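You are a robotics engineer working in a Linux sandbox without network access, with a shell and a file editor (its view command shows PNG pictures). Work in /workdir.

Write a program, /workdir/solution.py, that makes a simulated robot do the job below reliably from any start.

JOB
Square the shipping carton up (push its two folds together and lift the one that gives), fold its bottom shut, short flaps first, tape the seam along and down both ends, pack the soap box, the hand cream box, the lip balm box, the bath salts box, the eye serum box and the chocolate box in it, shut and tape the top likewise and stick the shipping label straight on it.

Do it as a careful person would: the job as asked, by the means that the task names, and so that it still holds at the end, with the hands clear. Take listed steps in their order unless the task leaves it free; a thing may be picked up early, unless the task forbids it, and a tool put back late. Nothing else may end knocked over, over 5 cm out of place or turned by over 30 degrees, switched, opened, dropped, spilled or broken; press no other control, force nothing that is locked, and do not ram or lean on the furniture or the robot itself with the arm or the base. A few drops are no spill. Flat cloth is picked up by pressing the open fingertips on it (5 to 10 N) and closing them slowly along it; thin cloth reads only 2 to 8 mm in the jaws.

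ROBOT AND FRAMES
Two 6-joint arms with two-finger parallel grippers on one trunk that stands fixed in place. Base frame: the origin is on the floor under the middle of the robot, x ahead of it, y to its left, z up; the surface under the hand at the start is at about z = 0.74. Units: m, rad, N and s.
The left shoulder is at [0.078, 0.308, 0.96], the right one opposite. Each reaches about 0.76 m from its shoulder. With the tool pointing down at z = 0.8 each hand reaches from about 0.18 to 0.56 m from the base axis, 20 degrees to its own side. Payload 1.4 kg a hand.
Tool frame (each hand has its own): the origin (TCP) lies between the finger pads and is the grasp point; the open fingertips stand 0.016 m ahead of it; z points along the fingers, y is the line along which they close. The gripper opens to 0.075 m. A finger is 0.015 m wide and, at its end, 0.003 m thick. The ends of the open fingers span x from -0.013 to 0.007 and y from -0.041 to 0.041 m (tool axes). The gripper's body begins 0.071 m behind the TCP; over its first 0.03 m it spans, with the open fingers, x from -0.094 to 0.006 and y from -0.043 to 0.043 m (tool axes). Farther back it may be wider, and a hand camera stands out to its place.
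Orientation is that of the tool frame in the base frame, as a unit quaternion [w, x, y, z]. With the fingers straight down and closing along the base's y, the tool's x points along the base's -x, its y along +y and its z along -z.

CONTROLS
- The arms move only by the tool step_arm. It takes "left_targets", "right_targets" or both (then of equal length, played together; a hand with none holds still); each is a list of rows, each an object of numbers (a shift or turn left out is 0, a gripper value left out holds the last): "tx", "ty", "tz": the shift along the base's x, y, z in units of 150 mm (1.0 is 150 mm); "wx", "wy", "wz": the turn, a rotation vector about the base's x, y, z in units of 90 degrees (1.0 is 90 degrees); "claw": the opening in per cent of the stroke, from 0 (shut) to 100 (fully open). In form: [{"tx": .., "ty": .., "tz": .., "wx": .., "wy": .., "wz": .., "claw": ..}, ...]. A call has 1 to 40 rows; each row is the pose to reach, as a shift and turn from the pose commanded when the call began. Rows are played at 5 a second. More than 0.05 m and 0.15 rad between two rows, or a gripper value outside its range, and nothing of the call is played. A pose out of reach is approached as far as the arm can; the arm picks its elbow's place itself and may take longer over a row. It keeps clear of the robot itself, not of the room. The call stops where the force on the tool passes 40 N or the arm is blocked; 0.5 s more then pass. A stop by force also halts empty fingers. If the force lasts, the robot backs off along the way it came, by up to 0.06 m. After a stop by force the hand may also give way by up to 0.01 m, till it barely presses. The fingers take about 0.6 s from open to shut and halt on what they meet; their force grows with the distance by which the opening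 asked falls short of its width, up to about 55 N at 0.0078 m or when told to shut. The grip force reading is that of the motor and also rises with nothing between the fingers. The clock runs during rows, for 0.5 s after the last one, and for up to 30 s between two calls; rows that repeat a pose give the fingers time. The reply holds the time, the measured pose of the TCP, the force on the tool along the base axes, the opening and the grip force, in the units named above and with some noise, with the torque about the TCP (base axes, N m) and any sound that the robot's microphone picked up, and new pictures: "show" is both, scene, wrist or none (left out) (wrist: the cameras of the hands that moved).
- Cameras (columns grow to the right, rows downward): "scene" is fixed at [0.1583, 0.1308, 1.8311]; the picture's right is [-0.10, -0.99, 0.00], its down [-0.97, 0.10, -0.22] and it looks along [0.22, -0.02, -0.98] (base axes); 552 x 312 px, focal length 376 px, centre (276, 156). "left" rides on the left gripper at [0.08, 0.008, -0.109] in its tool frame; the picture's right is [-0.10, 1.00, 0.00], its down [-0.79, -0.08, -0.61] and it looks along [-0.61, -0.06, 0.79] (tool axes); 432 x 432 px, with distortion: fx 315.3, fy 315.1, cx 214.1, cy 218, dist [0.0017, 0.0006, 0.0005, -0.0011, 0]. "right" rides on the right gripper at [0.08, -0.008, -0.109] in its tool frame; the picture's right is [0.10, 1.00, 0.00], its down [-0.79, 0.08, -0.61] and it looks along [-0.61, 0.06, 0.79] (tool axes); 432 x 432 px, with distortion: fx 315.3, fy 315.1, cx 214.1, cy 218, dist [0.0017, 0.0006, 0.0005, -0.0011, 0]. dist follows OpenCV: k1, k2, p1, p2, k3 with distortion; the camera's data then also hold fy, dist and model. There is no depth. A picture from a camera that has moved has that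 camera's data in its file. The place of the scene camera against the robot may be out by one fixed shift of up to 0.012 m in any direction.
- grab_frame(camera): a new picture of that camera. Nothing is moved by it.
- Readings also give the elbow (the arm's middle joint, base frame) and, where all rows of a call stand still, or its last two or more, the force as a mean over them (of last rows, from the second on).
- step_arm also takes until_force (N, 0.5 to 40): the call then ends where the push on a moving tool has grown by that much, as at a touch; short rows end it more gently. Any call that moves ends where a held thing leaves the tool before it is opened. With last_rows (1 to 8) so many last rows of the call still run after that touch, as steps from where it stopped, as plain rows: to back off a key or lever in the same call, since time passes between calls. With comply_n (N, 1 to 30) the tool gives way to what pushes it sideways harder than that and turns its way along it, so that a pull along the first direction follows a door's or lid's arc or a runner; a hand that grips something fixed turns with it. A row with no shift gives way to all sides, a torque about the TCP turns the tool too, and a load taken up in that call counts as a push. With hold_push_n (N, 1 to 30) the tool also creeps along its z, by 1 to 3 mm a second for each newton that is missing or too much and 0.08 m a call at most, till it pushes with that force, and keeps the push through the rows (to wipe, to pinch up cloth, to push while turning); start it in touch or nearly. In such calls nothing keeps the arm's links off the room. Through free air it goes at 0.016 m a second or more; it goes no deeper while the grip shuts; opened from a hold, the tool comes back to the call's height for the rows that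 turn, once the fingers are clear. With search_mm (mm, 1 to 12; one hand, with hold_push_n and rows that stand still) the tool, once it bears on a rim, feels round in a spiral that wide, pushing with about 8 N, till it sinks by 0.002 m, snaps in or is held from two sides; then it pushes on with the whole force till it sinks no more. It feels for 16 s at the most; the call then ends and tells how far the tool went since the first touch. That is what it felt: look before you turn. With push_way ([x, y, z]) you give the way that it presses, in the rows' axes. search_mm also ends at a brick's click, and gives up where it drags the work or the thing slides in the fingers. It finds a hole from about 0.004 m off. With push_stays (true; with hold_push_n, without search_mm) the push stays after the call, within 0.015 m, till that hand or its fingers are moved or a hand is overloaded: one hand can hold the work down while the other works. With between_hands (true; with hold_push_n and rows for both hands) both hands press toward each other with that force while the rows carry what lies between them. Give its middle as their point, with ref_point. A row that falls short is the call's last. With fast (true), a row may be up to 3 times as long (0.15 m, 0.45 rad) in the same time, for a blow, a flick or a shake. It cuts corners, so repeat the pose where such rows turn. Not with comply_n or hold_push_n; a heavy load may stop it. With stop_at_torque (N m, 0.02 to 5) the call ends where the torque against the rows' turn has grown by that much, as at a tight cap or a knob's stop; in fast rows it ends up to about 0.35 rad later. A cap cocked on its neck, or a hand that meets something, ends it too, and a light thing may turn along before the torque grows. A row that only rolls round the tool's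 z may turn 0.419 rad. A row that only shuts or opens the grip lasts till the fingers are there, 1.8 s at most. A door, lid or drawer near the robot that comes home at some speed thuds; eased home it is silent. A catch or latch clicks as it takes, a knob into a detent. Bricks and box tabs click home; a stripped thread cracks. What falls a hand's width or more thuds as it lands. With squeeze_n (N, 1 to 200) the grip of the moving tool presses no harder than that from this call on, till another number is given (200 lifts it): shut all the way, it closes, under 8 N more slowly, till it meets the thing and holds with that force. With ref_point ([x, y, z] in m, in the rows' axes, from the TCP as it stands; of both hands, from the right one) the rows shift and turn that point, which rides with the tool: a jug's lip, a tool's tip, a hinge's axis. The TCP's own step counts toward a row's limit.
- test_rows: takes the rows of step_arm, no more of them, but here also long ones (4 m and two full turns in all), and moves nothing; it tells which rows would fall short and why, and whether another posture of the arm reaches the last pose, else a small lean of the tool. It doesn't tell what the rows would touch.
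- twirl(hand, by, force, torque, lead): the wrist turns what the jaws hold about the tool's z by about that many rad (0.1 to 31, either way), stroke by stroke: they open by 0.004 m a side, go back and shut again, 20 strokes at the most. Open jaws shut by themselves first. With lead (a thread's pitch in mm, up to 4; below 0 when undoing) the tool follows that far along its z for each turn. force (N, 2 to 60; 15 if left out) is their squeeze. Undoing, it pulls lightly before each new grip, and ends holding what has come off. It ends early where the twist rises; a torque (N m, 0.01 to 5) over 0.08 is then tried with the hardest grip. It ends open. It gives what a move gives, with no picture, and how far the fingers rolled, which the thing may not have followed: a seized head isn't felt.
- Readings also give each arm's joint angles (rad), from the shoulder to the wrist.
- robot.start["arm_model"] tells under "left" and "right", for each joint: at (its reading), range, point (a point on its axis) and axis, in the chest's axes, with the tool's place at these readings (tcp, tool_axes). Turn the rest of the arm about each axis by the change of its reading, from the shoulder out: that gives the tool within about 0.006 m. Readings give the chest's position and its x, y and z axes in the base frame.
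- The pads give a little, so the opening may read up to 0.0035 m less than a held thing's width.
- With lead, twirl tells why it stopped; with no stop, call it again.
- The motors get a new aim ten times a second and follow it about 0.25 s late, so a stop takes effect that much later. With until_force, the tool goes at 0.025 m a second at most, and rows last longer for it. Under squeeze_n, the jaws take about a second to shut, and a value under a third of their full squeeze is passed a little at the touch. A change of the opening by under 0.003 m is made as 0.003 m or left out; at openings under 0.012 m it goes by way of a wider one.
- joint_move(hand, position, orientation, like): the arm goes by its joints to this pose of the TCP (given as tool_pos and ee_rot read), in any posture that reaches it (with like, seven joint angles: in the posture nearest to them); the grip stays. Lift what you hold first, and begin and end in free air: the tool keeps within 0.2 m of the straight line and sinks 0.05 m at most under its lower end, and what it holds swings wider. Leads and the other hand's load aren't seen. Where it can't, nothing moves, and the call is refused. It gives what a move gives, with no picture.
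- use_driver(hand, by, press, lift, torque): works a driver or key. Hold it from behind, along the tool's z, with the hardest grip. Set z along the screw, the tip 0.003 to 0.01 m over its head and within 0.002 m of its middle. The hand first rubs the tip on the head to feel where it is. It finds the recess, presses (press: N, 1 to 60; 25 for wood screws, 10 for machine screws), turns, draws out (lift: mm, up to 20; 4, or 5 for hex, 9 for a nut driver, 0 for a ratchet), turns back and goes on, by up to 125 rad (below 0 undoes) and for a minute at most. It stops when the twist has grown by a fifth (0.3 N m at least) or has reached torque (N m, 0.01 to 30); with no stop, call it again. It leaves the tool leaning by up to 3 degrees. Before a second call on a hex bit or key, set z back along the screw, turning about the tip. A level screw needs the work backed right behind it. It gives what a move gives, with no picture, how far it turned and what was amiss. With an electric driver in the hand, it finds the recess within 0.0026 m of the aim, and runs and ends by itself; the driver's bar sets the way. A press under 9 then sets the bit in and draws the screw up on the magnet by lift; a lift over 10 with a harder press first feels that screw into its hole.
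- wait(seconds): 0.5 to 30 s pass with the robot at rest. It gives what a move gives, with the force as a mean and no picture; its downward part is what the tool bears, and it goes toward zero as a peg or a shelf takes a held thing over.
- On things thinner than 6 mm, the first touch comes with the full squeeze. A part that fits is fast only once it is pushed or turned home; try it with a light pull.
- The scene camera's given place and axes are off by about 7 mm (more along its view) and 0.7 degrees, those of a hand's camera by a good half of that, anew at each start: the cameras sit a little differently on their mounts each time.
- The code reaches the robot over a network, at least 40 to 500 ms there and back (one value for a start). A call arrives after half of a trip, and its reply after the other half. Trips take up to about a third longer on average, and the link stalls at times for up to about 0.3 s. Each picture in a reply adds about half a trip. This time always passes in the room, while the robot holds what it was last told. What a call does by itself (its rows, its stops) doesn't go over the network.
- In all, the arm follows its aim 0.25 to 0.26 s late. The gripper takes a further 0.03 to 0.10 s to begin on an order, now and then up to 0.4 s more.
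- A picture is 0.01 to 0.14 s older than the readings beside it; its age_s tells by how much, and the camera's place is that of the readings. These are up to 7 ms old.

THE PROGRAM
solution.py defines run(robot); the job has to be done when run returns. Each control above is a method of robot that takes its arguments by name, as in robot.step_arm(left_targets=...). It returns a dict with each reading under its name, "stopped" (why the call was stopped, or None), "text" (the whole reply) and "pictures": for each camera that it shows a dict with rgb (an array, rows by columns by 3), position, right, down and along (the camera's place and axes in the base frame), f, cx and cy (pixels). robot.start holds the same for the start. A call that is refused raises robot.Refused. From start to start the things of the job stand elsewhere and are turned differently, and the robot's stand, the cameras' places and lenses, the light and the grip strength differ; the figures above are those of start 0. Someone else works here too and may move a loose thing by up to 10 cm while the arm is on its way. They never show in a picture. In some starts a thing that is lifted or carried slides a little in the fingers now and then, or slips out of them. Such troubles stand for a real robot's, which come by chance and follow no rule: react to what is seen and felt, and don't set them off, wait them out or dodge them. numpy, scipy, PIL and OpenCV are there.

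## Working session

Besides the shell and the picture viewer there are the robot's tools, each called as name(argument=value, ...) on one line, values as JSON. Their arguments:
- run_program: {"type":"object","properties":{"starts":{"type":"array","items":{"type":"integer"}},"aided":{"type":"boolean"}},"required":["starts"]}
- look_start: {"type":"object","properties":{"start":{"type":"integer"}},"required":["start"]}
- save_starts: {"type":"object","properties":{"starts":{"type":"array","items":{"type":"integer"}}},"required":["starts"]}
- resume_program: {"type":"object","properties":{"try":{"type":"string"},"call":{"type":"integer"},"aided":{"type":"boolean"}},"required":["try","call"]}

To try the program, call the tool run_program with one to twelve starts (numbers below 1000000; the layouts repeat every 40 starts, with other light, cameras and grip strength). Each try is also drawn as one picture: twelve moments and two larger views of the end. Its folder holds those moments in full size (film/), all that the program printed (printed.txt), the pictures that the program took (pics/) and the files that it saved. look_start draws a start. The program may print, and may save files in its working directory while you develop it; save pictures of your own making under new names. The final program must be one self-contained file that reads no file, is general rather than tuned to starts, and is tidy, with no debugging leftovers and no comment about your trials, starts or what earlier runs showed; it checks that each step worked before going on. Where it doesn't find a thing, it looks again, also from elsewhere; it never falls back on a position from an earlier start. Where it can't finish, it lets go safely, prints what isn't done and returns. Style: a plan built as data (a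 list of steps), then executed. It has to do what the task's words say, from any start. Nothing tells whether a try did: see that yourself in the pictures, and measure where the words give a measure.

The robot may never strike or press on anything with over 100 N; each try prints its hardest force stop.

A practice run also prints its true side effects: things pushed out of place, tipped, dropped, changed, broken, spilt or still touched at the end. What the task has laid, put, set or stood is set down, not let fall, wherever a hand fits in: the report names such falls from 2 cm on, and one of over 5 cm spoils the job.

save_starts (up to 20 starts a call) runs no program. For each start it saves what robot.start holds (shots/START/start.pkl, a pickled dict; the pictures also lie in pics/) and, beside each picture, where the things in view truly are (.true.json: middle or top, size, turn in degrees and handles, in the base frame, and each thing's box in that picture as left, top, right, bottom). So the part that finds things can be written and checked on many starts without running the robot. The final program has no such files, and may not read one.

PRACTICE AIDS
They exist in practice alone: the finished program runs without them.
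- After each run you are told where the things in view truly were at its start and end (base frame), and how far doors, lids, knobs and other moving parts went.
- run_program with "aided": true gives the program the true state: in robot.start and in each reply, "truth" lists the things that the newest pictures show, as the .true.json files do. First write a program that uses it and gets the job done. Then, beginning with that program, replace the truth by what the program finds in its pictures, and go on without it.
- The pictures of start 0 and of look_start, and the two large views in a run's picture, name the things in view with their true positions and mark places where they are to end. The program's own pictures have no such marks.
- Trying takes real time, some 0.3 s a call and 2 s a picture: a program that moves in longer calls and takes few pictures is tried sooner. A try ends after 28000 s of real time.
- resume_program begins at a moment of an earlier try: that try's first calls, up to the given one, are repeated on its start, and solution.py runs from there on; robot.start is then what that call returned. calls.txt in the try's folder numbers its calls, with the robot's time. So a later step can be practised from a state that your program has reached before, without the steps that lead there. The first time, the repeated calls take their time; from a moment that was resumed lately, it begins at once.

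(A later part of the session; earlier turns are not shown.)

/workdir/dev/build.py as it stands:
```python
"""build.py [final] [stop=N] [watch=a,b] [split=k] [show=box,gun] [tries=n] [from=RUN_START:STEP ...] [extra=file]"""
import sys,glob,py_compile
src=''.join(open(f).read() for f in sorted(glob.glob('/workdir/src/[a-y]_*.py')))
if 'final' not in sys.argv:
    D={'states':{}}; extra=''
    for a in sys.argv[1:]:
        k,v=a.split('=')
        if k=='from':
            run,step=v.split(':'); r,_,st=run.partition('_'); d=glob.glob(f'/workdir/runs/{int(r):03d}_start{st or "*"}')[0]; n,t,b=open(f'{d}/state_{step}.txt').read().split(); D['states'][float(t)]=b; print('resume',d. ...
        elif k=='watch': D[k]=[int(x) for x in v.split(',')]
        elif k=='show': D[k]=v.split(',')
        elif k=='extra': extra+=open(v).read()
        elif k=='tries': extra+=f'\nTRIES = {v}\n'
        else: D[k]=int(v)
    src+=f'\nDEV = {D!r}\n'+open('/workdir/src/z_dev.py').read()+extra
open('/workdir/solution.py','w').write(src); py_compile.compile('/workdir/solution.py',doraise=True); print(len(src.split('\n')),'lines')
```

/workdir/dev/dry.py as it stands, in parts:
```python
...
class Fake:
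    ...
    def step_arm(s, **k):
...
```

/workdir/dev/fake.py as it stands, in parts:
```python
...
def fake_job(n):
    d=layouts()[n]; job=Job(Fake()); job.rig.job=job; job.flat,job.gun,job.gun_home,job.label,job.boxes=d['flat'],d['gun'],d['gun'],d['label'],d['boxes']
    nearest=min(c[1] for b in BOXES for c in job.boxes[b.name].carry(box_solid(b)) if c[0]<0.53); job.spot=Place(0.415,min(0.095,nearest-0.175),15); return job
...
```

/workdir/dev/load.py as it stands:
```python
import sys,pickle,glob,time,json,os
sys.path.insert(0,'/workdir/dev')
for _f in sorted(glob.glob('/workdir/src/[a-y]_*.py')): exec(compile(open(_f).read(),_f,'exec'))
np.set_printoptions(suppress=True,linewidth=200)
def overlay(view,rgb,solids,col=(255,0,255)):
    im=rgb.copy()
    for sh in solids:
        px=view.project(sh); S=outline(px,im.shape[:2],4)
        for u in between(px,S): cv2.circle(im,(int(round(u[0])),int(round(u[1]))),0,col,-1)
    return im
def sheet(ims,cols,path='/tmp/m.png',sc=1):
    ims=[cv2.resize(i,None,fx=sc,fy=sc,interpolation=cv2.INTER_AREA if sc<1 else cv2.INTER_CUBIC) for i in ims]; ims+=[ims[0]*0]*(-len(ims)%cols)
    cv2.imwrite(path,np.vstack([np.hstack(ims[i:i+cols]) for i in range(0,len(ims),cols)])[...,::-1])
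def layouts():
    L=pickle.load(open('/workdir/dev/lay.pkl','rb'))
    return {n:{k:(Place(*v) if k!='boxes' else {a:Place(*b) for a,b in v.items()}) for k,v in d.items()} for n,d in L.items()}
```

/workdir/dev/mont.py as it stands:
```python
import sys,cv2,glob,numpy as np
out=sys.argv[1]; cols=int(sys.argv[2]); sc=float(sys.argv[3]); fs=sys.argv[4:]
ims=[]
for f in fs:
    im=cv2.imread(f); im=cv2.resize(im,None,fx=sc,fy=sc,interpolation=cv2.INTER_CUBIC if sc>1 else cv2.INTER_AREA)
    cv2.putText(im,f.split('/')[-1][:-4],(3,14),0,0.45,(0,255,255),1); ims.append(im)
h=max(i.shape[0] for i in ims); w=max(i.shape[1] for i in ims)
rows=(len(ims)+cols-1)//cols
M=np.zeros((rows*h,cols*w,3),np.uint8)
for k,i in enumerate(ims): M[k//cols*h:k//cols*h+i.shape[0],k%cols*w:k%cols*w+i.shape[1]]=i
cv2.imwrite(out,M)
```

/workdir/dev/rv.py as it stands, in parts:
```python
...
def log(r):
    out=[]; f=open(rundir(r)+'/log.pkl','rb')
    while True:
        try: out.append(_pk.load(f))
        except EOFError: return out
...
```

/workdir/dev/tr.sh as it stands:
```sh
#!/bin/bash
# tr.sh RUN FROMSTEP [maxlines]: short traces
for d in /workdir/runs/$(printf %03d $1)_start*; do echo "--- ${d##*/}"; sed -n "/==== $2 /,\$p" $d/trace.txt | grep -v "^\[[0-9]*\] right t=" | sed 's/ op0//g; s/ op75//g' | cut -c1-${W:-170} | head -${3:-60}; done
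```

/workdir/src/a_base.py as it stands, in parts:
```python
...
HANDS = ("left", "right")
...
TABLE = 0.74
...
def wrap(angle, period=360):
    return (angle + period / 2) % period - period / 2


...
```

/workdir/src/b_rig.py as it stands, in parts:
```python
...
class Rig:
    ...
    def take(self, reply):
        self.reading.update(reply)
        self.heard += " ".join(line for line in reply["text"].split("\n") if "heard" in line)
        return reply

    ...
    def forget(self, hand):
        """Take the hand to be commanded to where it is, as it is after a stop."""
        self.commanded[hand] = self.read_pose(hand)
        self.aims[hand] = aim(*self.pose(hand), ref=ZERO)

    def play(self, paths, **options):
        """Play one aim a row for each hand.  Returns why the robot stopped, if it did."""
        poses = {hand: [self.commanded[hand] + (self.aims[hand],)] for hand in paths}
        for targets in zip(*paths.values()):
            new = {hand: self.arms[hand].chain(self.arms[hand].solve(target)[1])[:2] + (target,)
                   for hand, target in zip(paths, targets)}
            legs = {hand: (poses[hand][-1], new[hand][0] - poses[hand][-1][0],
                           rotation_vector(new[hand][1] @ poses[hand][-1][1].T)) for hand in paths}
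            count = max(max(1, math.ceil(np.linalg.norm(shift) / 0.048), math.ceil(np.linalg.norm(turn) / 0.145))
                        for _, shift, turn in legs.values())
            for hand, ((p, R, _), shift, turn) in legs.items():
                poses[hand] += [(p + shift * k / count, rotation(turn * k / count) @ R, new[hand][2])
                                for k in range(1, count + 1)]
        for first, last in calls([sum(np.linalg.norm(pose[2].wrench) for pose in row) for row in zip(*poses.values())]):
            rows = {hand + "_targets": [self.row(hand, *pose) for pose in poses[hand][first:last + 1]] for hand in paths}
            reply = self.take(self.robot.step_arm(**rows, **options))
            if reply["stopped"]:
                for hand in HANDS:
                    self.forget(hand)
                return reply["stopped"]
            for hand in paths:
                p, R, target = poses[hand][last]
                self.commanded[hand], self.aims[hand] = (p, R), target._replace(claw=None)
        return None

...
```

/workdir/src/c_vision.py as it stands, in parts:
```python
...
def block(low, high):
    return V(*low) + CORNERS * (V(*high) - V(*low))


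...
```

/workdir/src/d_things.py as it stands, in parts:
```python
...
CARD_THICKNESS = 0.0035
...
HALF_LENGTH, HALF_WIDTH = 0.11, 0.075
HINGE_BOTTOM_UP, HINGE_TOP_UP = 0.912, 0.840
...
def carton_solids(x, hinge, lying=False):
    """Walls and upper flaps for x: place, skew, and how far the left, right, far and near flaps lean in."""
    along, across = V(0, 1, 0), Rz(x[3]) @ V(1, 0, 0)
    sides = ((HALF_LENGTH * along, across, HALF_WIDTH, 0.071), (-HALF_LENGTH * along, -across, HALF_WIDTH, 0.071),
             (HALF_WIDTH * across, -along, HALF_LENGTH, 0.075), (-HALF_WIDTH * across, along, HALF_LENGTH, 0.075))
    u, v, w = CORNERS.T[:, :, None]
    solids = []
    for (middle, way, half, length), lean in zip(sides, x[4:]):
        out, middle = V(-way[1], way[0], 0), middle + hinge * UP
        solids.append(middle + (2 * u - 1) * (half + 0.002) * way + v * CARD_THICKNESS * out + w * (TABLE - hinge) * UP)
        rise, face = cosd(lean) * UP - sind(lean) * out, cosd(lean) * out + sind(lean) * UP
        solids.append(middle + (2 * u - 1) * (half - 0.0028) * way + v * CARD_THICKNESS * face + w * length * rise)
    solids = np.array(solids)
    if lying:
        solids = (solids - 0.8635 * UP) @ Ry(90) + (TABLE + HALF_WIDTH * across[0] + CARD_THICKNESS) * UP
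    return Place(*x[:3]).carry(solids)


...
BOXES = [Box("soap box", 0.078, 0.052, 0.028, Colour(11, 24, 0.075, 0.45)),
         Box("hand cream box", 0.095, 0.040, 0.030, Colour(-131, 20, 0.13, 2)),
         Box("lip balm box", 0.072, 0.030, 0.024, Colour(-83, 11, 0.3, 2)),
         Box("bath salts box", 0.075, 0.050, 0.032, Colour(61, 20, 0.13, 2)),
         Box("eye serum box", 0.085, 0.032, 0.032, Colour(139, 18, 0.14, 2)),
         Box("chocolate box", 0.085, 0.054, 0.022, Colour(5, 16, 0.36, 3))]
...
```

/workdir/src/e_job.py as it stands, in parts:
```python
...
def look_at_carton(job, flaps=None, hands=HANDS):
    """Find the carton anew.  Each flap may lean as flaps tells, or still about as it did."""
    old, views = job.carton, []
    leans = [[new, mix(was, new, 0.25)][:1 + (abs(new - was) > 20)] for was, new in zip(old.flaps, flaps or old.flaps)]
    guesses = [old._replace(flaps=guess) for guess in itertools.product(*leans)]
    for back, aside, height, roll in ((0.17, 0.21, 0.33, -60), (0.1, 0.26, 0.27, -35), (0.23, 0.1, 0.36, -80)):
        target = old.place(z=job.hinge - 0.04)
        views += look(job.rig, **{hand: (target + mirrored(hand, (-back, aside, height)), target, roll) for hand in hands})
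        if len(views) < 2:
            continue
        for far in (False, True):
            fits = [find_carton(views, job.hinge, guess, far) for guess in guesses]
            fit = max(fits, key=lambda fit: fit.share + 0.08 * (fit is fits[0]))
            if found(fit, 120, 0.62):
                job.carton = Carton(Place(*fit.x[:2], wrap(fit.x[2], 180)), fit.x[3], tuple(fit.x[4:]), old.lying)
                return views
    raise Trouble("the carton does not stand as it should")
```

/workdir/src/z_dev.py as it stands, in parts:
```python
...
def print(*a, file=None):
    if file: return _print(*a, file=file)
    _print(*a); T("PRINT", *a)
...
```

```bash
cd /workdir; ls runs/076_start13 runs/076_start13/film; cat runs/076_start13/printed.txt | head -40; python3 - <<'E'
import json,glob
f=glob.glob('/workdir/shots/13/pics/*scene*.true.json')[0]
for t in json.load(open(f)) if isinstance(json.load(open(f)),list) else json.load(open(f))['things']: print(t)
E
```

```text
runs/076_start13:
calls.txt
film
film.png
log.pkl
pics
printed.txt
solution.py
state_1.txt
state_10.txt
state_11.txt
state_12.txt
state_13.txt
state_14.txt
state_2.txt
state_3.txt
state_4.txt
state_5.txt
state_6.txt
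state_7.txt
state_8.txt
state_9.txt
trace.txt

runs/076_start13/film:
00_0s.png
01_22s.png
02_45s.png
03_80s.png
04_101s.png
05_129s.png
06_158s.png
07_185s.png
08_220s.png
09_277s.png
10_327s.png
11_379s.png
turn the carton over: the carton does not stand as it should
FAILED 14 turn the carton over
{'name': 'shipping carton', 'centre': [0.485, 0.11, 0.742], 'size': [0.22, 0.096, 0.004], 'yaw': -90.0, 'tilt': 0, 'foot_top_z': [0.74, 0.743]}
{'name': 'soap box', 'centre': [0.39, 0.31, 0.754], 'size': [0.052, 0.028, 0.078], 'yaw': -86.0, 'tilt': 90, 'foot_top_z': [0.74, 0.768]}
{'name': 'shipping carton inside', 'top': [0.443, 0.11, 0.818], 'size': [0.208, 0.138], 'yaw': -90.0}
{'name': 'hand cream box', 'centre': [0.39, 0.405, 0.755], 'size': [0.04, 0.03, 0.095], 'yaw': -95.0, 'tilt': 90, 'foot_top_z': [0.74, 0.77]}
{'name': 'lip balm box', 'centre': [0.512, 0.31, 0.752], 'size': [0.03, 0.024, 0.072], 'yaw': -93.0, 'tilt': 90, 'foot_top_z': [0.74, 0.764], 'box': [265, 104, 282, 115]}
{'name': 'bath salts box', 'centre': [0.512, 0.405, 0.756], 'size': [0.05, 0.032, 0.075], 'yaw': -84.0, 'tilt': 90, 'foot_top_z': [0.74, 0.772], 'box': [260, 86, 277, 103]}
{'name': 'eye serum box', 'centre': [0.634, 0.31, 0.756], 'size': [0.032, 0.032, 0.085], 'yaw': -88.0, 'tilt': 90, 'foot_top_z': [0.74, 0.772], 'box': [289, 96, 310, 110]}
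{'name': 'chocolate box', 'centre': [0.634, 0.405, 0.751], 'size': [0.054, 0.022, 0.085], 'yaw': -94.0, 'tilt': 90, 'foot_top_z': [0.74, 0.762], 'box': [282, 83, 303, 97]}
{'name': 'shipping label', 'centre': [0.47, -0.41, 0.815], 'size': [0.076, 0.114, 0.0], 'yaw': -90.0, 'tilt': 0, 'foot_top_z': [0.814, 0.816], 'box': [313, 256, 361, 297]}
{'name': 'shipping carton back bottom flap', 'centre': [0.399, -0.04, 0.751], 'handles': [[0.369, -0.076, 0.751]], 'moves': 'turns', 'axis': [0.0, -1.0, 0.0], 'pivot': [0.437, -0.04, 0.751], 'now': 0.0, 'shut_open': [90.0, 0.0], 'box': [255, 157, 292, 212]}
{'name': 'shipping carton front bottom flap', 'centre': [0.399, 0.11, 0.742], 'handles': [[0.369, 0.146, 0.742]], 'moves': 'turns', 'axis': [0.0, 1.0, 0.0], 'pivot': [0.437, 0.11, 0.742], 'now': 0.0, 'shut_open': [90.0, 0.0], 'box': [247, 139, 273, 178]}
{'name': 'shipping carton left bottom flap', 'centre': [0.403, 0.145, 0.748], 'handles': [[0.373, 0.121, 0.749]], 'moves': 'turns', 'axis': [0.0, -1.0, 0.03], 'pivot': [0.441, 0.145, 0.748], 'now': 0.0, 'shut_open': [90.0, 0.0], 'box': [248, 130, 274, 161]}
{'name': 'shipping carton back wall', 'centre': [0.485, -0.04, 0.751], 'moves': 'turns', 'axis': [-1.0, 0.0, 0.0], 'pivot': [0.485, -0.15, 0.749], 'now': 178.0, 'shut_open': [90.0, 0.0], 'box': [274, 151, 319, 207]}
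{'name': 'shipping carton left wall', 'centre': [0.485, 0.145, 0.748], 'moves': 'turns', 'axis': [-1.0, 0.0, 0.0], 'pivot': [0.485, 0.07, 0.749], 'now': 2.0, 'shut_open': [90.0, 0.0], 'box': [263, 124, 296, 156]}
{'name': 'shipping carton back top flap', 'centre': [0.571, -0.04, 0.751], 'handles': [[0.601, -0.04, 0.751]], 'moves': 'turns', 'axis': [0.0, 1.0, 0.0], 'pivot': [0.533, -0.04, 0.751], 'now': 0.0, 'shut_open': [90.0, 0.0], 'box': [297, 147, 338, 199]}
{'name': 'shipping carton front top flap', 'centre': [0.571, 0.11, 0.742], 'handles': [[0.601, 0.11, 0.742]], 'moves': 'turns', 'axis': [0.0, -1.0, 0.0], 'pivot': [0.533, 0.11, 0.742], 'now': 0.0, 'shut_open': [90.0, 0.0]}
```

```bash
cd /workdir; grep -h NOTE runs/07*/trace.txt | sed 's/^\[[0-9]*\]//' | sort | uniq -c | sort -rn | head -20; python3 - <<'E'
exec(open('/workdir/dev/rv.py').read())
for e in log('76_13'):
    if 'meet' in e['text']: print(e['n'], e['stopped'], e['text'][:900]); print([k for k in e]); break
E
bash dev/tr.sh 76 5 14 | tail -16
```

```text
      8  NOTE ['heard: rip, rip']
      5  NOTE ['heard: rip']
      4  NOTE ['heard: snap']
      1  NOTE ['the right forearm leant on something, up to 8 N']
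      1  NOTE ['the right forearm leant on something, up to 10 N']
      1  NOTE ['stopped in row 13 (left hand): the arm was blocked (hand on something outside); the commanded pose is now the measured one']
      1  NOTE ['left hand out of reach, approached as far as the arm can: row 22 (row 22: the arm would meet the other arm; short by 0.004 m and 0.087 rad)']
129 None t: 379.0
left_tool_pos: [0.2593, 0.1858, 1.0033]
left_ee_rot: [0.032, 0.794, 0.599, 0.102]
left_contact_force: [1.1, 0.0, 0.8]
left_torque: [0.01, 0.01, 0.04]
left_opening: 0.0751
left_grip_force: 0.0
left_joint angles: [0.827, -0.19, 0.0, 1.943, 1.304, 1.768, -1.03]
left_elbow: [0.0399, 0.322, 1.2188]
left hand out of reach, approached as far as the arm can: row 22 (row 22: the arm would meet the other arm; short by 0.004 m and 0.087 rad)
right_tool_pos: [0.2747, -0.0033, 1.0091]
right_ee_rot: [-0.204, 0.856, -0.425, 0.213]
right_contact_force: [0.7, 0.1, 1.6]
right_torque: [-0.01, 0.03, 0.03]
right_opening: 0.0745
right_grip_force: 0.1
right_joint angles: [1.25, 0.08, 0.0, 1.794, 0.885, 2.046, -1.065]
right_elbow: [0.073, -0.2608, 1.2229]
left joints allow a turn about the tool's z of: [0.0, -3.316]
right joints allow a turn about the tool's z of: [0.0, -0.873]
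chest position: [-0.0001
['n', 'call', 'stopped', 'text', 't', 'left_tool_pos', 'left_ee_rot', 'left_contact_force', 'left_torque', 'left_opening', 'left_grip_force', 'left_joint angles', 'left_elbow', 'left hand out of reach, approached as far as the arm can', 'right_tool_pos', 'right_ee_rot', 'right_contact_force', 'right_torque', 'right_opening', 'right_grip_force', 'right_joint angles', 'right_elbow', "left joints allow a turn about the tool's z of", "right joints allow a turn about the tool's z of", 'chest position', 'chest axes', 'truth']
[59] left t=176 C[0.339, 0.082, 0.864] y-70 t90 in[0.411, 0.109, 0.906] Bb52.1 Bw89 Fb51.8 Ft-0.1 Lb88 Lw91 Rb87.9 Rw91
    fit [ 0.407  0.11  20.302  4.005 90.28  85.226 51.042 53.051] share 0.86 n 295
    fit [ 0.408  0.11  20.616  4.152 90.402 85.173 51.414  8.01 ] share 0.74 n 292
    fit [ 0.409  0.113 20.084  2.702 80.834 85.233  8.557 52.819] share 0.60 n 183
    fit [ 0.409  0.111 20.551  3.257 82.978 84.963  8.557  8.173] share 0.48 n 169
==== 6 turn the tape gun round
[61] t=179 | l [0.183 0.23  1.065] e[ 2 -1  2] r1 F[ 1 -0  1] 
--- 076_start34
==== 5 fold the long bottom flaps
[53] t=158 | l [0.473 0.186 1.019] e[-3 -0 -1] r1 F[-1 -0 -0] | r [ 0.351 -0.193  1.021] e[-1  0  1] r1 F[2 0 2] 
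[54] t=163 | l [0.483 0.013 0.97 ] e[ 1 -0  1] r1 F[-2  0 -1] | r [ 0.382 -0.012  0.914] e[-5 -2 -9] r2 F[-0 -1  9] 
[56] t=174 | l [0.493 0.005 0.988] e[ 1  0 -3] r1 F[ 2 -1  0] | r [ 0.331 -0.025  0.892] e[-2 -1  0] r0 F[-2 -1  0] 
[57] NOTE ['stopped in row 13 (left hand): the arm was blocked (hand on something outside); the commanded pose is now the measured one']
[57] t=178 | l [ 0.465 -0.008  0.936] e[30  1 17] r9 F[2 0 1] | r [ 0.328 -0.021  0.894] e[-6  2  2] r1 F[ 0 -0 -0] stopped in row 13 (left hand): the arm was blocked (ha
PRINT fold the long bottom flaps: the move was stopped: stopped in row 13 (left hand): the arm was blocked (hand on something outside); the commanded pose is now the meas
PRINT FAILED 5 fold the long bottom flaps
```

```bash
cd /workdir; python3 - <<'E'
import re
p='src/b_rig.py'; s=open(p).read()
s=s.replace('''            reply = self.take(self.robot.step_arm(**rows, **options))
            if reply["stopped"]:
                for hand in HANDS:
                    self.forget(hand)
                return reply["stopped"]
''','''            reply = self.take(self.robot.step_arm(**rows, **options))
            if reply["stopped"] or "out of reach" in reply["text"]:
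                for hand in HANDS:
                    self.forget(hand)
                return reply["stopped"] or "out of reach"
''')
open(p,'w').write(s)
p='src/d_things.py'; s=open(p).read()
s=s.replace('''    solids = np.array(solids)
    if lying:''','''    if hinge == HINGE_TOP_UP:
        solids.append(block((-HALF_WIDTH, -HALF_LENGTH, TABLE), (HALF_WIDTH, HALF_LENGTH, TABLE + CARD_THICKNESS)))
    solids = np.array(solids)
    if lying:''')
open(p,'w').write(s)
p='src/e_job.py'; s=open(p).read()
s=s.replace("(0.23, 0.1, 0.36, -80)","(0.21, 0.17, 0.39, -50)")
open(p,'w').write(s)
E
python3 dev/build.py from=76_34:5 watch=5 split=1 since=55 stop=6 tries=1
```

```text
resume 076_start34 call 52
1507 lines
```

resume_program(try="076_start34", call=52, aided=true)

```text
start 34: the program ran to its end; ended at 205 s after 39 calls; force stops 0; side effects: none; picture: runs/077_start34/film.png
truly, at the start (base frame, m): shipping carton middle [0.354, 0.054, 0.742], turned -76.0 degrees; soap box middle [0.316, 0.227, 0.754], turned -87.0 degrees; shipping carton inside top [0.313, 0.044, 0.818], turned -76.0 degrees; hand cream box middle [0.276, 0.3, 0.755], turned -86.0 degrees; lip balm box middle [0.457, 0.24, 0.752], turned -99.0 degrees; bath salts box middle [0.423, 0.326, 0.756], turned -105.0 degrees; eye serum box middle [0.536, 0.172, 0.756], turned -99.0 degrees; chocolate box middle [0.568, 0.31, 0.751], turned -122.0 degrees; shipping label middle [0.392, -0.525, 0.815], turned -76.0 degrees; shipping carton front bottom flap middle [0.271, 0.033, 0.742], turned to 0.0 degrees (shut 90.0, open 0.0); shipping carton back bottom flap middle [0.306, -0.112, 0.751], turned to 0.0 degrees (shut 90.0, open 0.0); shipping carton left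 bottom flap middle [0.266, 0.068, 0.748], turned to 0.0 degrees (shut 90.0, open 0.0); shipping carton back wall middle [0.39, -0.092, 0.751], turned to 178.0 degrees (shut 90.0, open 0.0); shipping carton left wall middle [0.346, 0.088, 0.748], turned to 2.0 degrees (shut 90.0, open 0.0); shipping carton left top flap middle [0.426, 0.107, 0.748], turned to 0.0 degrees (shut 90.0, open 0.0); shipping carton front top flap middle [0.438, 0.074, 0.742], turned to 0.0 degrees (shut 90.0, open 0.0)
truly, at the end (base frame, m): shipping carton middle [0.338, -0.021, 0.864], turned -71.0 degrees; soap box middle [0.316, 0.233, 0.754], turned -89.0 degrees; shipping carton inside top [0.411, 0.003, 0.906], turned -71.0 degrees; hand cream box middle [0.276, 0.3, 0.755], turned -86.0 degrees; lip balm box middle [0.457, 0.24, 0.752], turned -99.0 degrees; bath salts box middle [0.423, 0.326, 0.756], turned -105.0 degrees; eye serum box middle [0.536, 0.172, 0.756], turned -99.0 degrees; chocolate box middle [0.568, 0.31, 0.751], turned -122.0 degrees; shipping label middle [0.392, -0.525, 0.815], turned -76.0 degrees; shipping carton front bottom flap middle [0.367, -0.012, 0.936], turned to 51.9 degrees (shut 90.0, open 0.0); shipping carton left bottom flap middle [0.388, 0.074, 0.91], turned to 87.7 degrees (shut 90.0, open 0.0); shipping carton right bottom flap middle [0.434, -0.066, 0.91], turned to 87.6 degrees (shut 90.0, open 0.0); shipping carton left wall middle [0.375, 0.11, 0.864], turned to 90.6 degrees (shut 90.0, open 0.0); shipping carton back bottom flap middle [0.455, 0.02, 0.935], turned to 52.6 degrees (shut 90.0, open 0.0); shipping carton right wall middle [0.447, -0.102, 0.864], turned to 90.6 degrees (shut 90.0, open 0.0); shipping carton back wall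 middle [0.483, 0.03, 0.864], turned to 89.4 degrees (shut 90.0, open 0.0)
truly, parts that move: shipping carton front bottom flap turns from 90 (shut) to 0 (open) degrees: 0 at the start, -1.5 to 90.3 on the way, 51.9 at the end; shipping carton back bottom flap turns from 90 (shut) to 0 (open) degrees: 0 at the start, -20.1 to 90.3 on the way, 52.6 at the end; shipping carton left bottom flap turns from 90 (shut) to 0 (open) degrees: 0 at the start, 0 to 140.2 on the way, 87.7 at the end; shipping carton back wall turns from 90 (shut) to 0 (open) degrees: 178 at the start, 45 to 178 on the way, 89.4 at the end; shipping carton left wall turns from 90 (shut) to 0 (open) degrees: 2 at the start, 2 to 135 on the way, 90.6 at the end; shipping carton left top flap turns from 90 (shut) to 0 (open) degrees: 0 at the start, 0 to 0 on the way, 0 at the end; shipping carton front top flap turns from 90 (shut) to 0 (open) degrees: 0 at the start, 0 to 2 on the way, 0.2 at the end; shipping carton back top flap turns from 90 (shut) to 0 (open) degrees: 0 at the start, 0 to 0 on the way, 0 at the end
ok 91 205
```

```bash
cd /workdir; W=200 bash dev/tr.sh 77 5 80 | grep -v fit
```

```text
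--- 077_start34
==== 5 fold the long bottom flaps
[53] t=158 | l [0.474 0.186 1.02 ] e[-2 -1 -0] r0 F[3 0 1] | r [ 0.352 -0.193  1.019] e[-0  0 -1] r1 F[ 0  1 -1] 
[54] t=163 | l [0.483 0.013 0.972] e[ 1 -0  2] r1 F[-2  1  0] | r [ 0.384 -0.013  0.915] e[-4 -3 -8] r2 F[2 1 8] 
[56] t=170 | l [0.488 0.014 0.972] e[ 3 -0  2] r1 F[ 0  0 -0] | r [ 0.388 -0.009  0.927] e[-0  1  4] r1 F[-1 -2  2] 
[57] scene t=170 C[0.332, -0.023, 0.864] y-75 t90 in[0.405, -0.003, 0.906] Bb5.1 Bw91.7 Fb79.2 Lb89.3 Lw88.3 Rb88.7 Rw88.3
[58] t=171 | l [0.488 0.013 0.972] e[ 3 -1  2] r1 F[-0  1  0] | r [ 0.381 -0.012  0.947] e[-0 -1  0] r0 F[2 2 1] 
[59] scene t=171 C[0.332, -0.023, 0.864] y-75 t90 in[0.406, -0.002, 0.906] Bb5.3 Bw91.9 Fb56.6 Lb88.6 Lw88.1 Rb86.3 Rw88.1
[60] t=172 | l [0.51  0.019 0.972] e[-1 -1  2] r0 F[ 2 -1 -1] | r [ 0.364 -0.016  0.967] e[ 2 -0 -1] r1 F[2 1 0] 
[61] scene t=172 C[0.332, -0.023, 0.864] y-75 t90 in[0.406, -0.002, 0.906] Bb3.2 Bw91.9 Fb52 Lb88.5 Lw88.1 Rb85.7 Rw88.1
[62] t=176 | l [0.507 0.009 1.004] e[ 2  0 -1] r1 F[ 1 -0 -0] | r [ 0.314 -0.028  0.941] e[-0  0 -1] r1 F[ 2 -0  0] 
[63] scene t=176 C[0.332, -0.023, 0.864] y-75 t90 in[0.406, -0.002, 0.906] Bb3.2 Bw91.9 Fb52 Ft2 Lb88.5 Rb85.7 Rw88.1
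[64] t=177 | r [ 0.318 -0.027  0.894] e[-1 -0  2] r0 F[ 0 -0  1] 
[65] scene t=177 C[0.332, -0.023, 0.864] y-75 t90 in[0.406, -0.002, 0.906] Bb3.2 Bw91.9 Fb52 Ft2 Lb88.5 Rb85.7 Rw88.1
[66] t=179 | l [0.495 0.006 0.989] e[ 2  0 -2] r1 F[ 2 -0  1] | r [ 0.332 -0.024  0.892] e[-2 -0  0] r0 F[-2  1  1] 
[67] scene t=179 C[0.334, -0.022, 0.864] y-75 t90 in[0.408, -0.001, 0.906] Bb3.2 Bw91.9 Fb51.9 Ft1.1 Lb88.5 Rb85.7 Rw88.1
[68] t=180 | l [0.473 0    0.981] e[-7 -2 -9] r3 F[5 0 8] | r [ 0.339 -0.026  0.893] e[ 5 -3  1] r1 F[-5 -2  0] 
[69] scene t=180 C[0.338, -0.024, 0.864] y-73 t90 in[0.411, -0.001, 0.906] Bb20.1 Bw91.6 Fb51.5 Ft0.3 Lb88.2 Rb85.9 Rw88.4
[70] t=181 | l [ 0.443 -0.006  0.96 ] e[-15  -3 -22] r6 F[ 4 -1  4] | r [ 0.339 -0.026  0.893] e[ 6 -2  1] r2 F[-6 -1 -1] 
[71] scene t=181 C[0.339, -0.023, 0.864] y-73 t90 in[0.412, -0.001, 0.906] Bb48.2 Bw90.4 Fb51.5 Ft0 Lb87.3 Rb87.1 Rw89.6
[72] t=183 | l [ 0.442 -0.006  0.959] e[ -3   0 -11] r2 F[ 7 -1  4] | r [ 0.339 -0.025  0.894] e[ 5 -2  2] r1 F[-5 -1  0] 
[73] scene t=183 C[0.338, -0.023, 0.864] y-73 t90 in[0.411, -0.001, 0.906] Bb48.7 Bw89.9 Fb51.2 Ft0.5 Lb86.9 Rb87.1 Rw90.1
[74] t=184 | l [ 0.427 -0.003  0.923] e[-15   4 -20] r5 F[1 1 5] | r [ 0.336 -0.024  0.894] e[ 2 -0  2] r1 F[-4 -1 -0] 
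[75] scene t=184 C[0.336, -0.02, 0.864] y-71 t90 in[0.409, 0.004, 0.906] Bb86.6 Bw87.6 Fb51.3 Ft0.2 Lb89.6 Rb89.3 Rw92.4
[76] t=186 | l [ 0.419 -0.002  0.913] e[-18   6 -19] r5 F[ 2  1 11] | r [ 0.335 -0.024  0.894] e[ 2 -1  2] r1 F[-3 -0 -0] 
[77] scene t=186 C[0.335, -0.021, 0.864] y-71 t90 in[0.408, 0.004, 0.906] Bb90.3 Bw87.6 Fb53.9 Ft0.9 Lb90 Lw92.4 Rb90
[78] t=187 | l [ 0.423 -0     0.912] e[-12   9  -7] r3 F[-2  2 13] | r [ 0.333 -0.023  0.894] e[-0  0  2] r0 F[1 1 1] 
[79] scene t=187 C[0.336, -0.02, 0.864] y-71 t90 in[0.409, 0.004, 0.906] Bb90.3 Bw87.6 Fb52.1 Ft0 Lb90 Lw92.4 Rb90
[81] t=194 | l [ 0.438 -0.014  0.93 ] e[ 4 -5 11] r2 F[-2  2  2] | r [ 0.334 -0.023  0.894] e[1 0 2] r0 F[ 1 -0  0] 
[82] scene t=194 C[0.339, -0.021, 0.864] y-71 t90 in[0.411, 0.003, 0.906] Bb77.1 Bw89.3 Fb52.1 Ft0.1 Lb89 Rb88.7 Rw90.7
[83] t=196 | l [ 0.446 -0.009  0.944] e[ 5 -1  4] r1 F[ 2 -0  0] | r [ 0.32  -0.027  0.892] e[ 1 -0 -0] r0 F[ 3  2 -0] 
[84] scene t=196 C[0.338, -0.021, 0.864] y-71 t90 in[0.411, 0.003, 0.906] Bb60.2 Bw89.3 Fb52 Ft0.2 Lb88.1 Rb87.7 Rw90.7
[85] t=197 | l [ 0.452 -0.004  0.977] e[-1  0 -0] r1 F[-1  1 -0] | r [ 0.312 -0.029  0.918] e[-2 -1 -4] r0 F[ 0 -1 -0] 
[86] scene t=197 C[0.338, -0.021, 0.864] y-71 t90 in[0.411, 0.003, 0.906] Bb52.6 Bw89.4 Fb51.9 Ft0.2 Lb87.7 Rb87.6 Rw90.6
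[87] t=199 | l [0.464 0.117 1.023] e[ 0 -2 -5] r1 F[-1  0 -1] | r [ 0.305 -0.031  0.989] e[ 1 -1 -3] r0 F[-1 -1 -2] 
[88] scene t=199 C[0.338, -0.021, 0.864] y-71 t90 in[0.411, 0.003, 0.906] Bb52.6 Bw89.4 Fb51.9 Lb87.7 Lw90.6 Rb87.6 Rw90.6
[89] t=205 | l [0.267 0.115 1.102] e[ 1 -1 -2] r1 F[ 1 -0 -1] | r [ 0.266 -0.123  1.101] e[ 0  0 -2] r1 F[ 1 -0 -2] 
[90] left t=205 C[0.338, -0.021, 0.864] y-71 t90 in[0.411, 0.003, 0.906] Bb52.6 Bw89.4 Fb51.9 Lb87.7 Lw90.6 Rb87.6 Rw90.6
PRINT ok 91 205
```

```bash
cd /workdir; python3 - <<'E'
exec(open('/workdir/dev/fake.py').read())
for n in range(40):
    j=fake_job(n)
    print(n, f"spot {j.spot.y:.2f} flat {j.flat.x:.2f},{j.flat.y:.2f},{j.flat.yaw:.0f} gun {j.gun.y:.2f} |", " ".join(f"{p.x:.2f},{p.y:.2f},{wrap(p.yaw,180):.0f}" for p in (j.boxes[b.name] for b in BOXES)))
E
python3 dev/mont.py /tmp/m.png 3 0.8 shots/{0,1,5,8,17,22,29,32,34}/pics/*scene.png
```

```text
0 spot 0.10 flat 0.38,0.10,15 gun -0.21 | 0.32,0.36,7 0.36,0.52,-10 0.44,0.34,-21 0.45,0.44,-4 0.56,0.31,-30 0.60,0.46,-38
1 spot 0.07 flat 0.39,0.01,10 gun -0.25 | 0.25,0.29,34 0.23,0.41,-25 0.35,0.30,11 0.36,0.39,9 0.48,0.29,40 0.55,0.39,4
2 spot 0.04 flat 0.36,-0.01,-26 gun -0.31 | 0.27,0.26,24 0.28,0.34,-4 0.39,0.24,14 0.40,0.38,10 0.55,0.26,-10 0.51,0.33,12
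3 spot 0.05 flat 0.40,-0.02,6 gun -0.27 | 0.41,0.27,29 0.50,0.45,-12 0.52,0.26,20 0.52,0.37,4 0.65,0.25,-20 0.66,0.36,21
4 spot 0.10 flat 0.43,0.12,-31 gun -0.18 | 0.26,0.38,2 0.28,0.47,-31 0.36,0.39,18 0.40,0.49,-26 0.52,0.34,-21 0.56,0.47,-29
5 spot 0.10 flat 0.53,0.07,4 gun -0.21 | 0.40,0.33,11 0.38,0.46,26 0.52,0.31,-7 0.52,0.43,5 0.67,0.34,-13 0.63,0.47,-27
6 spot 0.10 flat 0.55,0.08,9 gun -0.21 | 0.39,0.33,29 0.37,0.45,-6 0.49,0.34,-16 0.53,0.49,14 0.62,0.40,2 0.67,0.49,-22
7 spot 0.05 flat 0.50,0.01,10 gun -0.31 | 0.39,0.25,0 0.40,0.39,-6 0.49,0.29,-20 0.50,0.40,-3 0.62,0.26,7 0.65,0.36,26
8 spot 0.10 flat 0.48,0.15,7 gun -0.11 | 0.41,0.40,12 0.37,0.53,16 0.52,0.41,-18 0.53,0.55,-16 0.62,0.41,0 0.68,0.49,24
9 spot 0.04 flat 0.49,0.07,-18 gun -0.22 | 0.36,0.26,-23 0.36,0.36,-5 0.51,0.33,17 0.50,0.41,11 0.66,0.32,16 0.66,0.44,-25
10 spot -0.21 flat 0.35,-0.17,-39 gun -0.35 | 0.40,0.11,-45 0.49,0.19,-56 0.50,-0.01,-32 0.60,0.09,-49 0.56,0.02,-36 0.70,-0.09,-41
11 spot 0.08 flat 0.39,0.02,-1 gun -0.32 | 0.29,0.30,27 0.27,0.40,-28 0.41,0.27,4 0.41,0.39,-25 0.53,0.32,13 0.52,0.40,16
12 spot 0.10 flat 0.50,0.16,15 gun -0.12 | 0.42,0.40,1 0.51,0.59,-1 0.53,0.42,8 0.49,0.51,2 0.63,0.44,-20 0.62,0.52,-13
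13 spot 0.10 flat 0.48,0.04,0 gun -0.25 | 0.39,0.31,4 0.39,0.41,-5 0.51,0.31,-3 0.51,0.41,6 0.63,0.31,2 0.63,0.41,-4
14 spot 0.10 flat 0.39,0.10,-33 gun -0.17 | 0.27,0.35,6 0.31,0.45,25 0.43,0.35,-16 0.43,0.43,2 0.53,0.35,-5 0.45,0.53,-5
15 spot -0.02 flat 0.48,-0.07,3 gun -0.37 | 0.27,0.21,-27 0.34,0.38,-15 0.41,0.21,11 0.41,0.28,18 0.52,0.17,6 0.60,0.30,-17
16 spot 0.10 flat 0.42,0.07,9 gun -0.22 | 0.26,0.31,-9 0.26,0.38,-1 0.47,0.31,22 0.42,0.41,14 0.58,0.31,20 0.54,0.45,-14
17 spot -0.02 flat 0.51,-0.09,6 gun -0.35 | 0.39,0.20,6 0.39,0.36,20 0.51,0.17,15 0.50,0.30,25 0.64,0.18,15 0.62,0.34,-3
18 spot 0.10 flat 0.54,0.16,-12 gun -0.21 | 0.35,0.33,35 0.32,0.44,10 0.47,0.36,0 0.45,0.44,-9 0.60,0.37,9 0.63,0.46,13
19 spot 0.10 flat 0.39,0.04,0 gun -0.25 | 0.29,0.31,4 0.29,0.41,-5 0.41,0.31,-3 0.41,0.41,6 0.53,0.31,2 0.53,0.41,-4
20 spot 0.05 flat 0.34,-0.01,18 gun -0.28 | 0.28,0.26,20 0.28,0.35,14 0.38,0.27,-5 0.40,0.35,4 0.52,0.26,17 0.50,0.38,-24
21 spot 0.06 flat 0.48,-0.01,0 gun -0.28 | 0.39,0.26,4 0.39,0.35,-5 0.51,0.26,-3 0.51,0.35,6 0.63,0.26,2 0.63,0.35,-4
22 spot 0.10 flat 0.35,0.13,5 gun -0.18 | 0.30,0.37,11 0.30,0.48,-14 0.43,0.38,-12 0.42,0.47,21 0.52,0.32,15 0.58,0.44,-11
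23 spot 0.01 flat 0.48,-0.07,0 gun -0.35 | 0.39,0.21,4 0.39,0.30,-5 0.51,0.21,-3 0.51,0.30,6 0.63,0.21,2 0.63,0.30,-4
24 spot 0.10 flat 0.39,0.06,-37 gun -0.20 | 0.27,0.34,-13 0.27,0.43,12 0.39,0.38,-14 0.42,0.49,13 0.55,0.41,10 0.54,0.50,10
25 spot 0.10 flat 0.41,0.04,-19 gun -0.25 | 0.29,0.31,4 0.29,0.41,-5 0.41,0.31,-3 0.41,0.41,6 0.53,0.31,2 0.53,0.41,-4
26 spot 0.10 flat 0.38,0.14,-28 gun -0.17 | 0.23,0.37,5 0.23,0.47,7 0.39,0.45,1 0.36,0.51,-1 0.52,0.46,19 0.45,0.56,-1
27 spot 0.05 flat 0.42,-0.02,-13 gun -0.29 | 0.32,0.27,28 0.33,0.38,-18 0.47,0.25,-22 0.45,0.40,3 0.61,0.21,0 0.60,0.38,4
28 spot 0.10 flat 0.35,0.18,-15 gun -0.14 | 0.28,0.42,10 0.29,0.50,7 0.46,0.43,-7 0.40,0.54,-12 0.56,0.37,32 0.51,0.55,-16
29 spot 0.10 flat 0.54,0.09,20 gun -0.19 | 0.39,0.35,-25 0.38,0.48,-5 0.51,0.39,18 0.53,0.48,0 0.66,0.31,22 0.66,0.49,2
30 spot 0.10 flat 0.48,0.09,0 gun -0.26 | 0.39,0.36,4 0.39,0.46,-5 0.51,0.36,-3 0.51,0.46,6 0.63,0.36,2 0.63,0.46,-4
31 spot 0.03 flat 0.49,-0.00,1 gun -0.26 | 0.40,0.24,18 0.37,0.34,2 0.53,0.23,-3 0.52,0.38,27 0.65,0.26,-17 0.64,0.34,-15
32 spot 0.10 flat 0.50,0.14,6 gun -0.12 | 0.36,0.39,12 0.37,0.48,-19 0.54,0.39,13 0.52,0.54,-5 0.66,0.43,-14 0.68,0.52,12
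33 spot 0.10 flat 0.41,0.01,-22 gun -0.24 | 0.34,0.32,-6 0.32,0.39,-9 0.47,0.30,-23 0.47,0.45,-8 0.58,0.35,24 0.59,0.47,-31
34 spot -0.01 flat 0.37,-0.02,14 gun -0.35 | 0.32,0.23,3 0.28,0.30,4 0.46,0.24,-9 0.42,0.33,-15 0.54,0.17,-9 0.57,0.31,-32
35 spot 0.10 flat 0.42,0.10,-26 gun -0.18 | 0.21,0.31,20 0.24,0.40,5 0.37,0.37,14 0.36,0.48,1 0.49,0.38,4 0.54,0.46,-22
36 spot 0.10 flat 0.37,0.14,-31 gun -0.16 | 0.26,0.43,10 0.25,0.54,3 0.39,0.45,24 0.38,0.55,35 0.50,0.38,-13 0.50,0.55,13
37 spot 0.04 flat 0.38,0.00,-37 gun -0.36 | 0.26,0.31,6 0.27,0.42,-4 0.48,0.30,-10 0.42,0.41,36 0.50,0.23,-2 0.55,0.39,9
38 spot 0.10 flat 0.50,0.12,27 gun -0.17 | 0.38,0.38,13 0.39,0.52,19 0.48,0.41,-7 0.50,0.55,-4 0.67,0.44,25 0.61,0.54,1
39 spot 0.06 flat 0.45,-0.02,0 gun -0.32 | 0.34,0.26,4 0.34,0.35,-5 0.46,0.26,-3 0.46,0.35,6 0.58,0.26,2 0.58,0.35,-4
```

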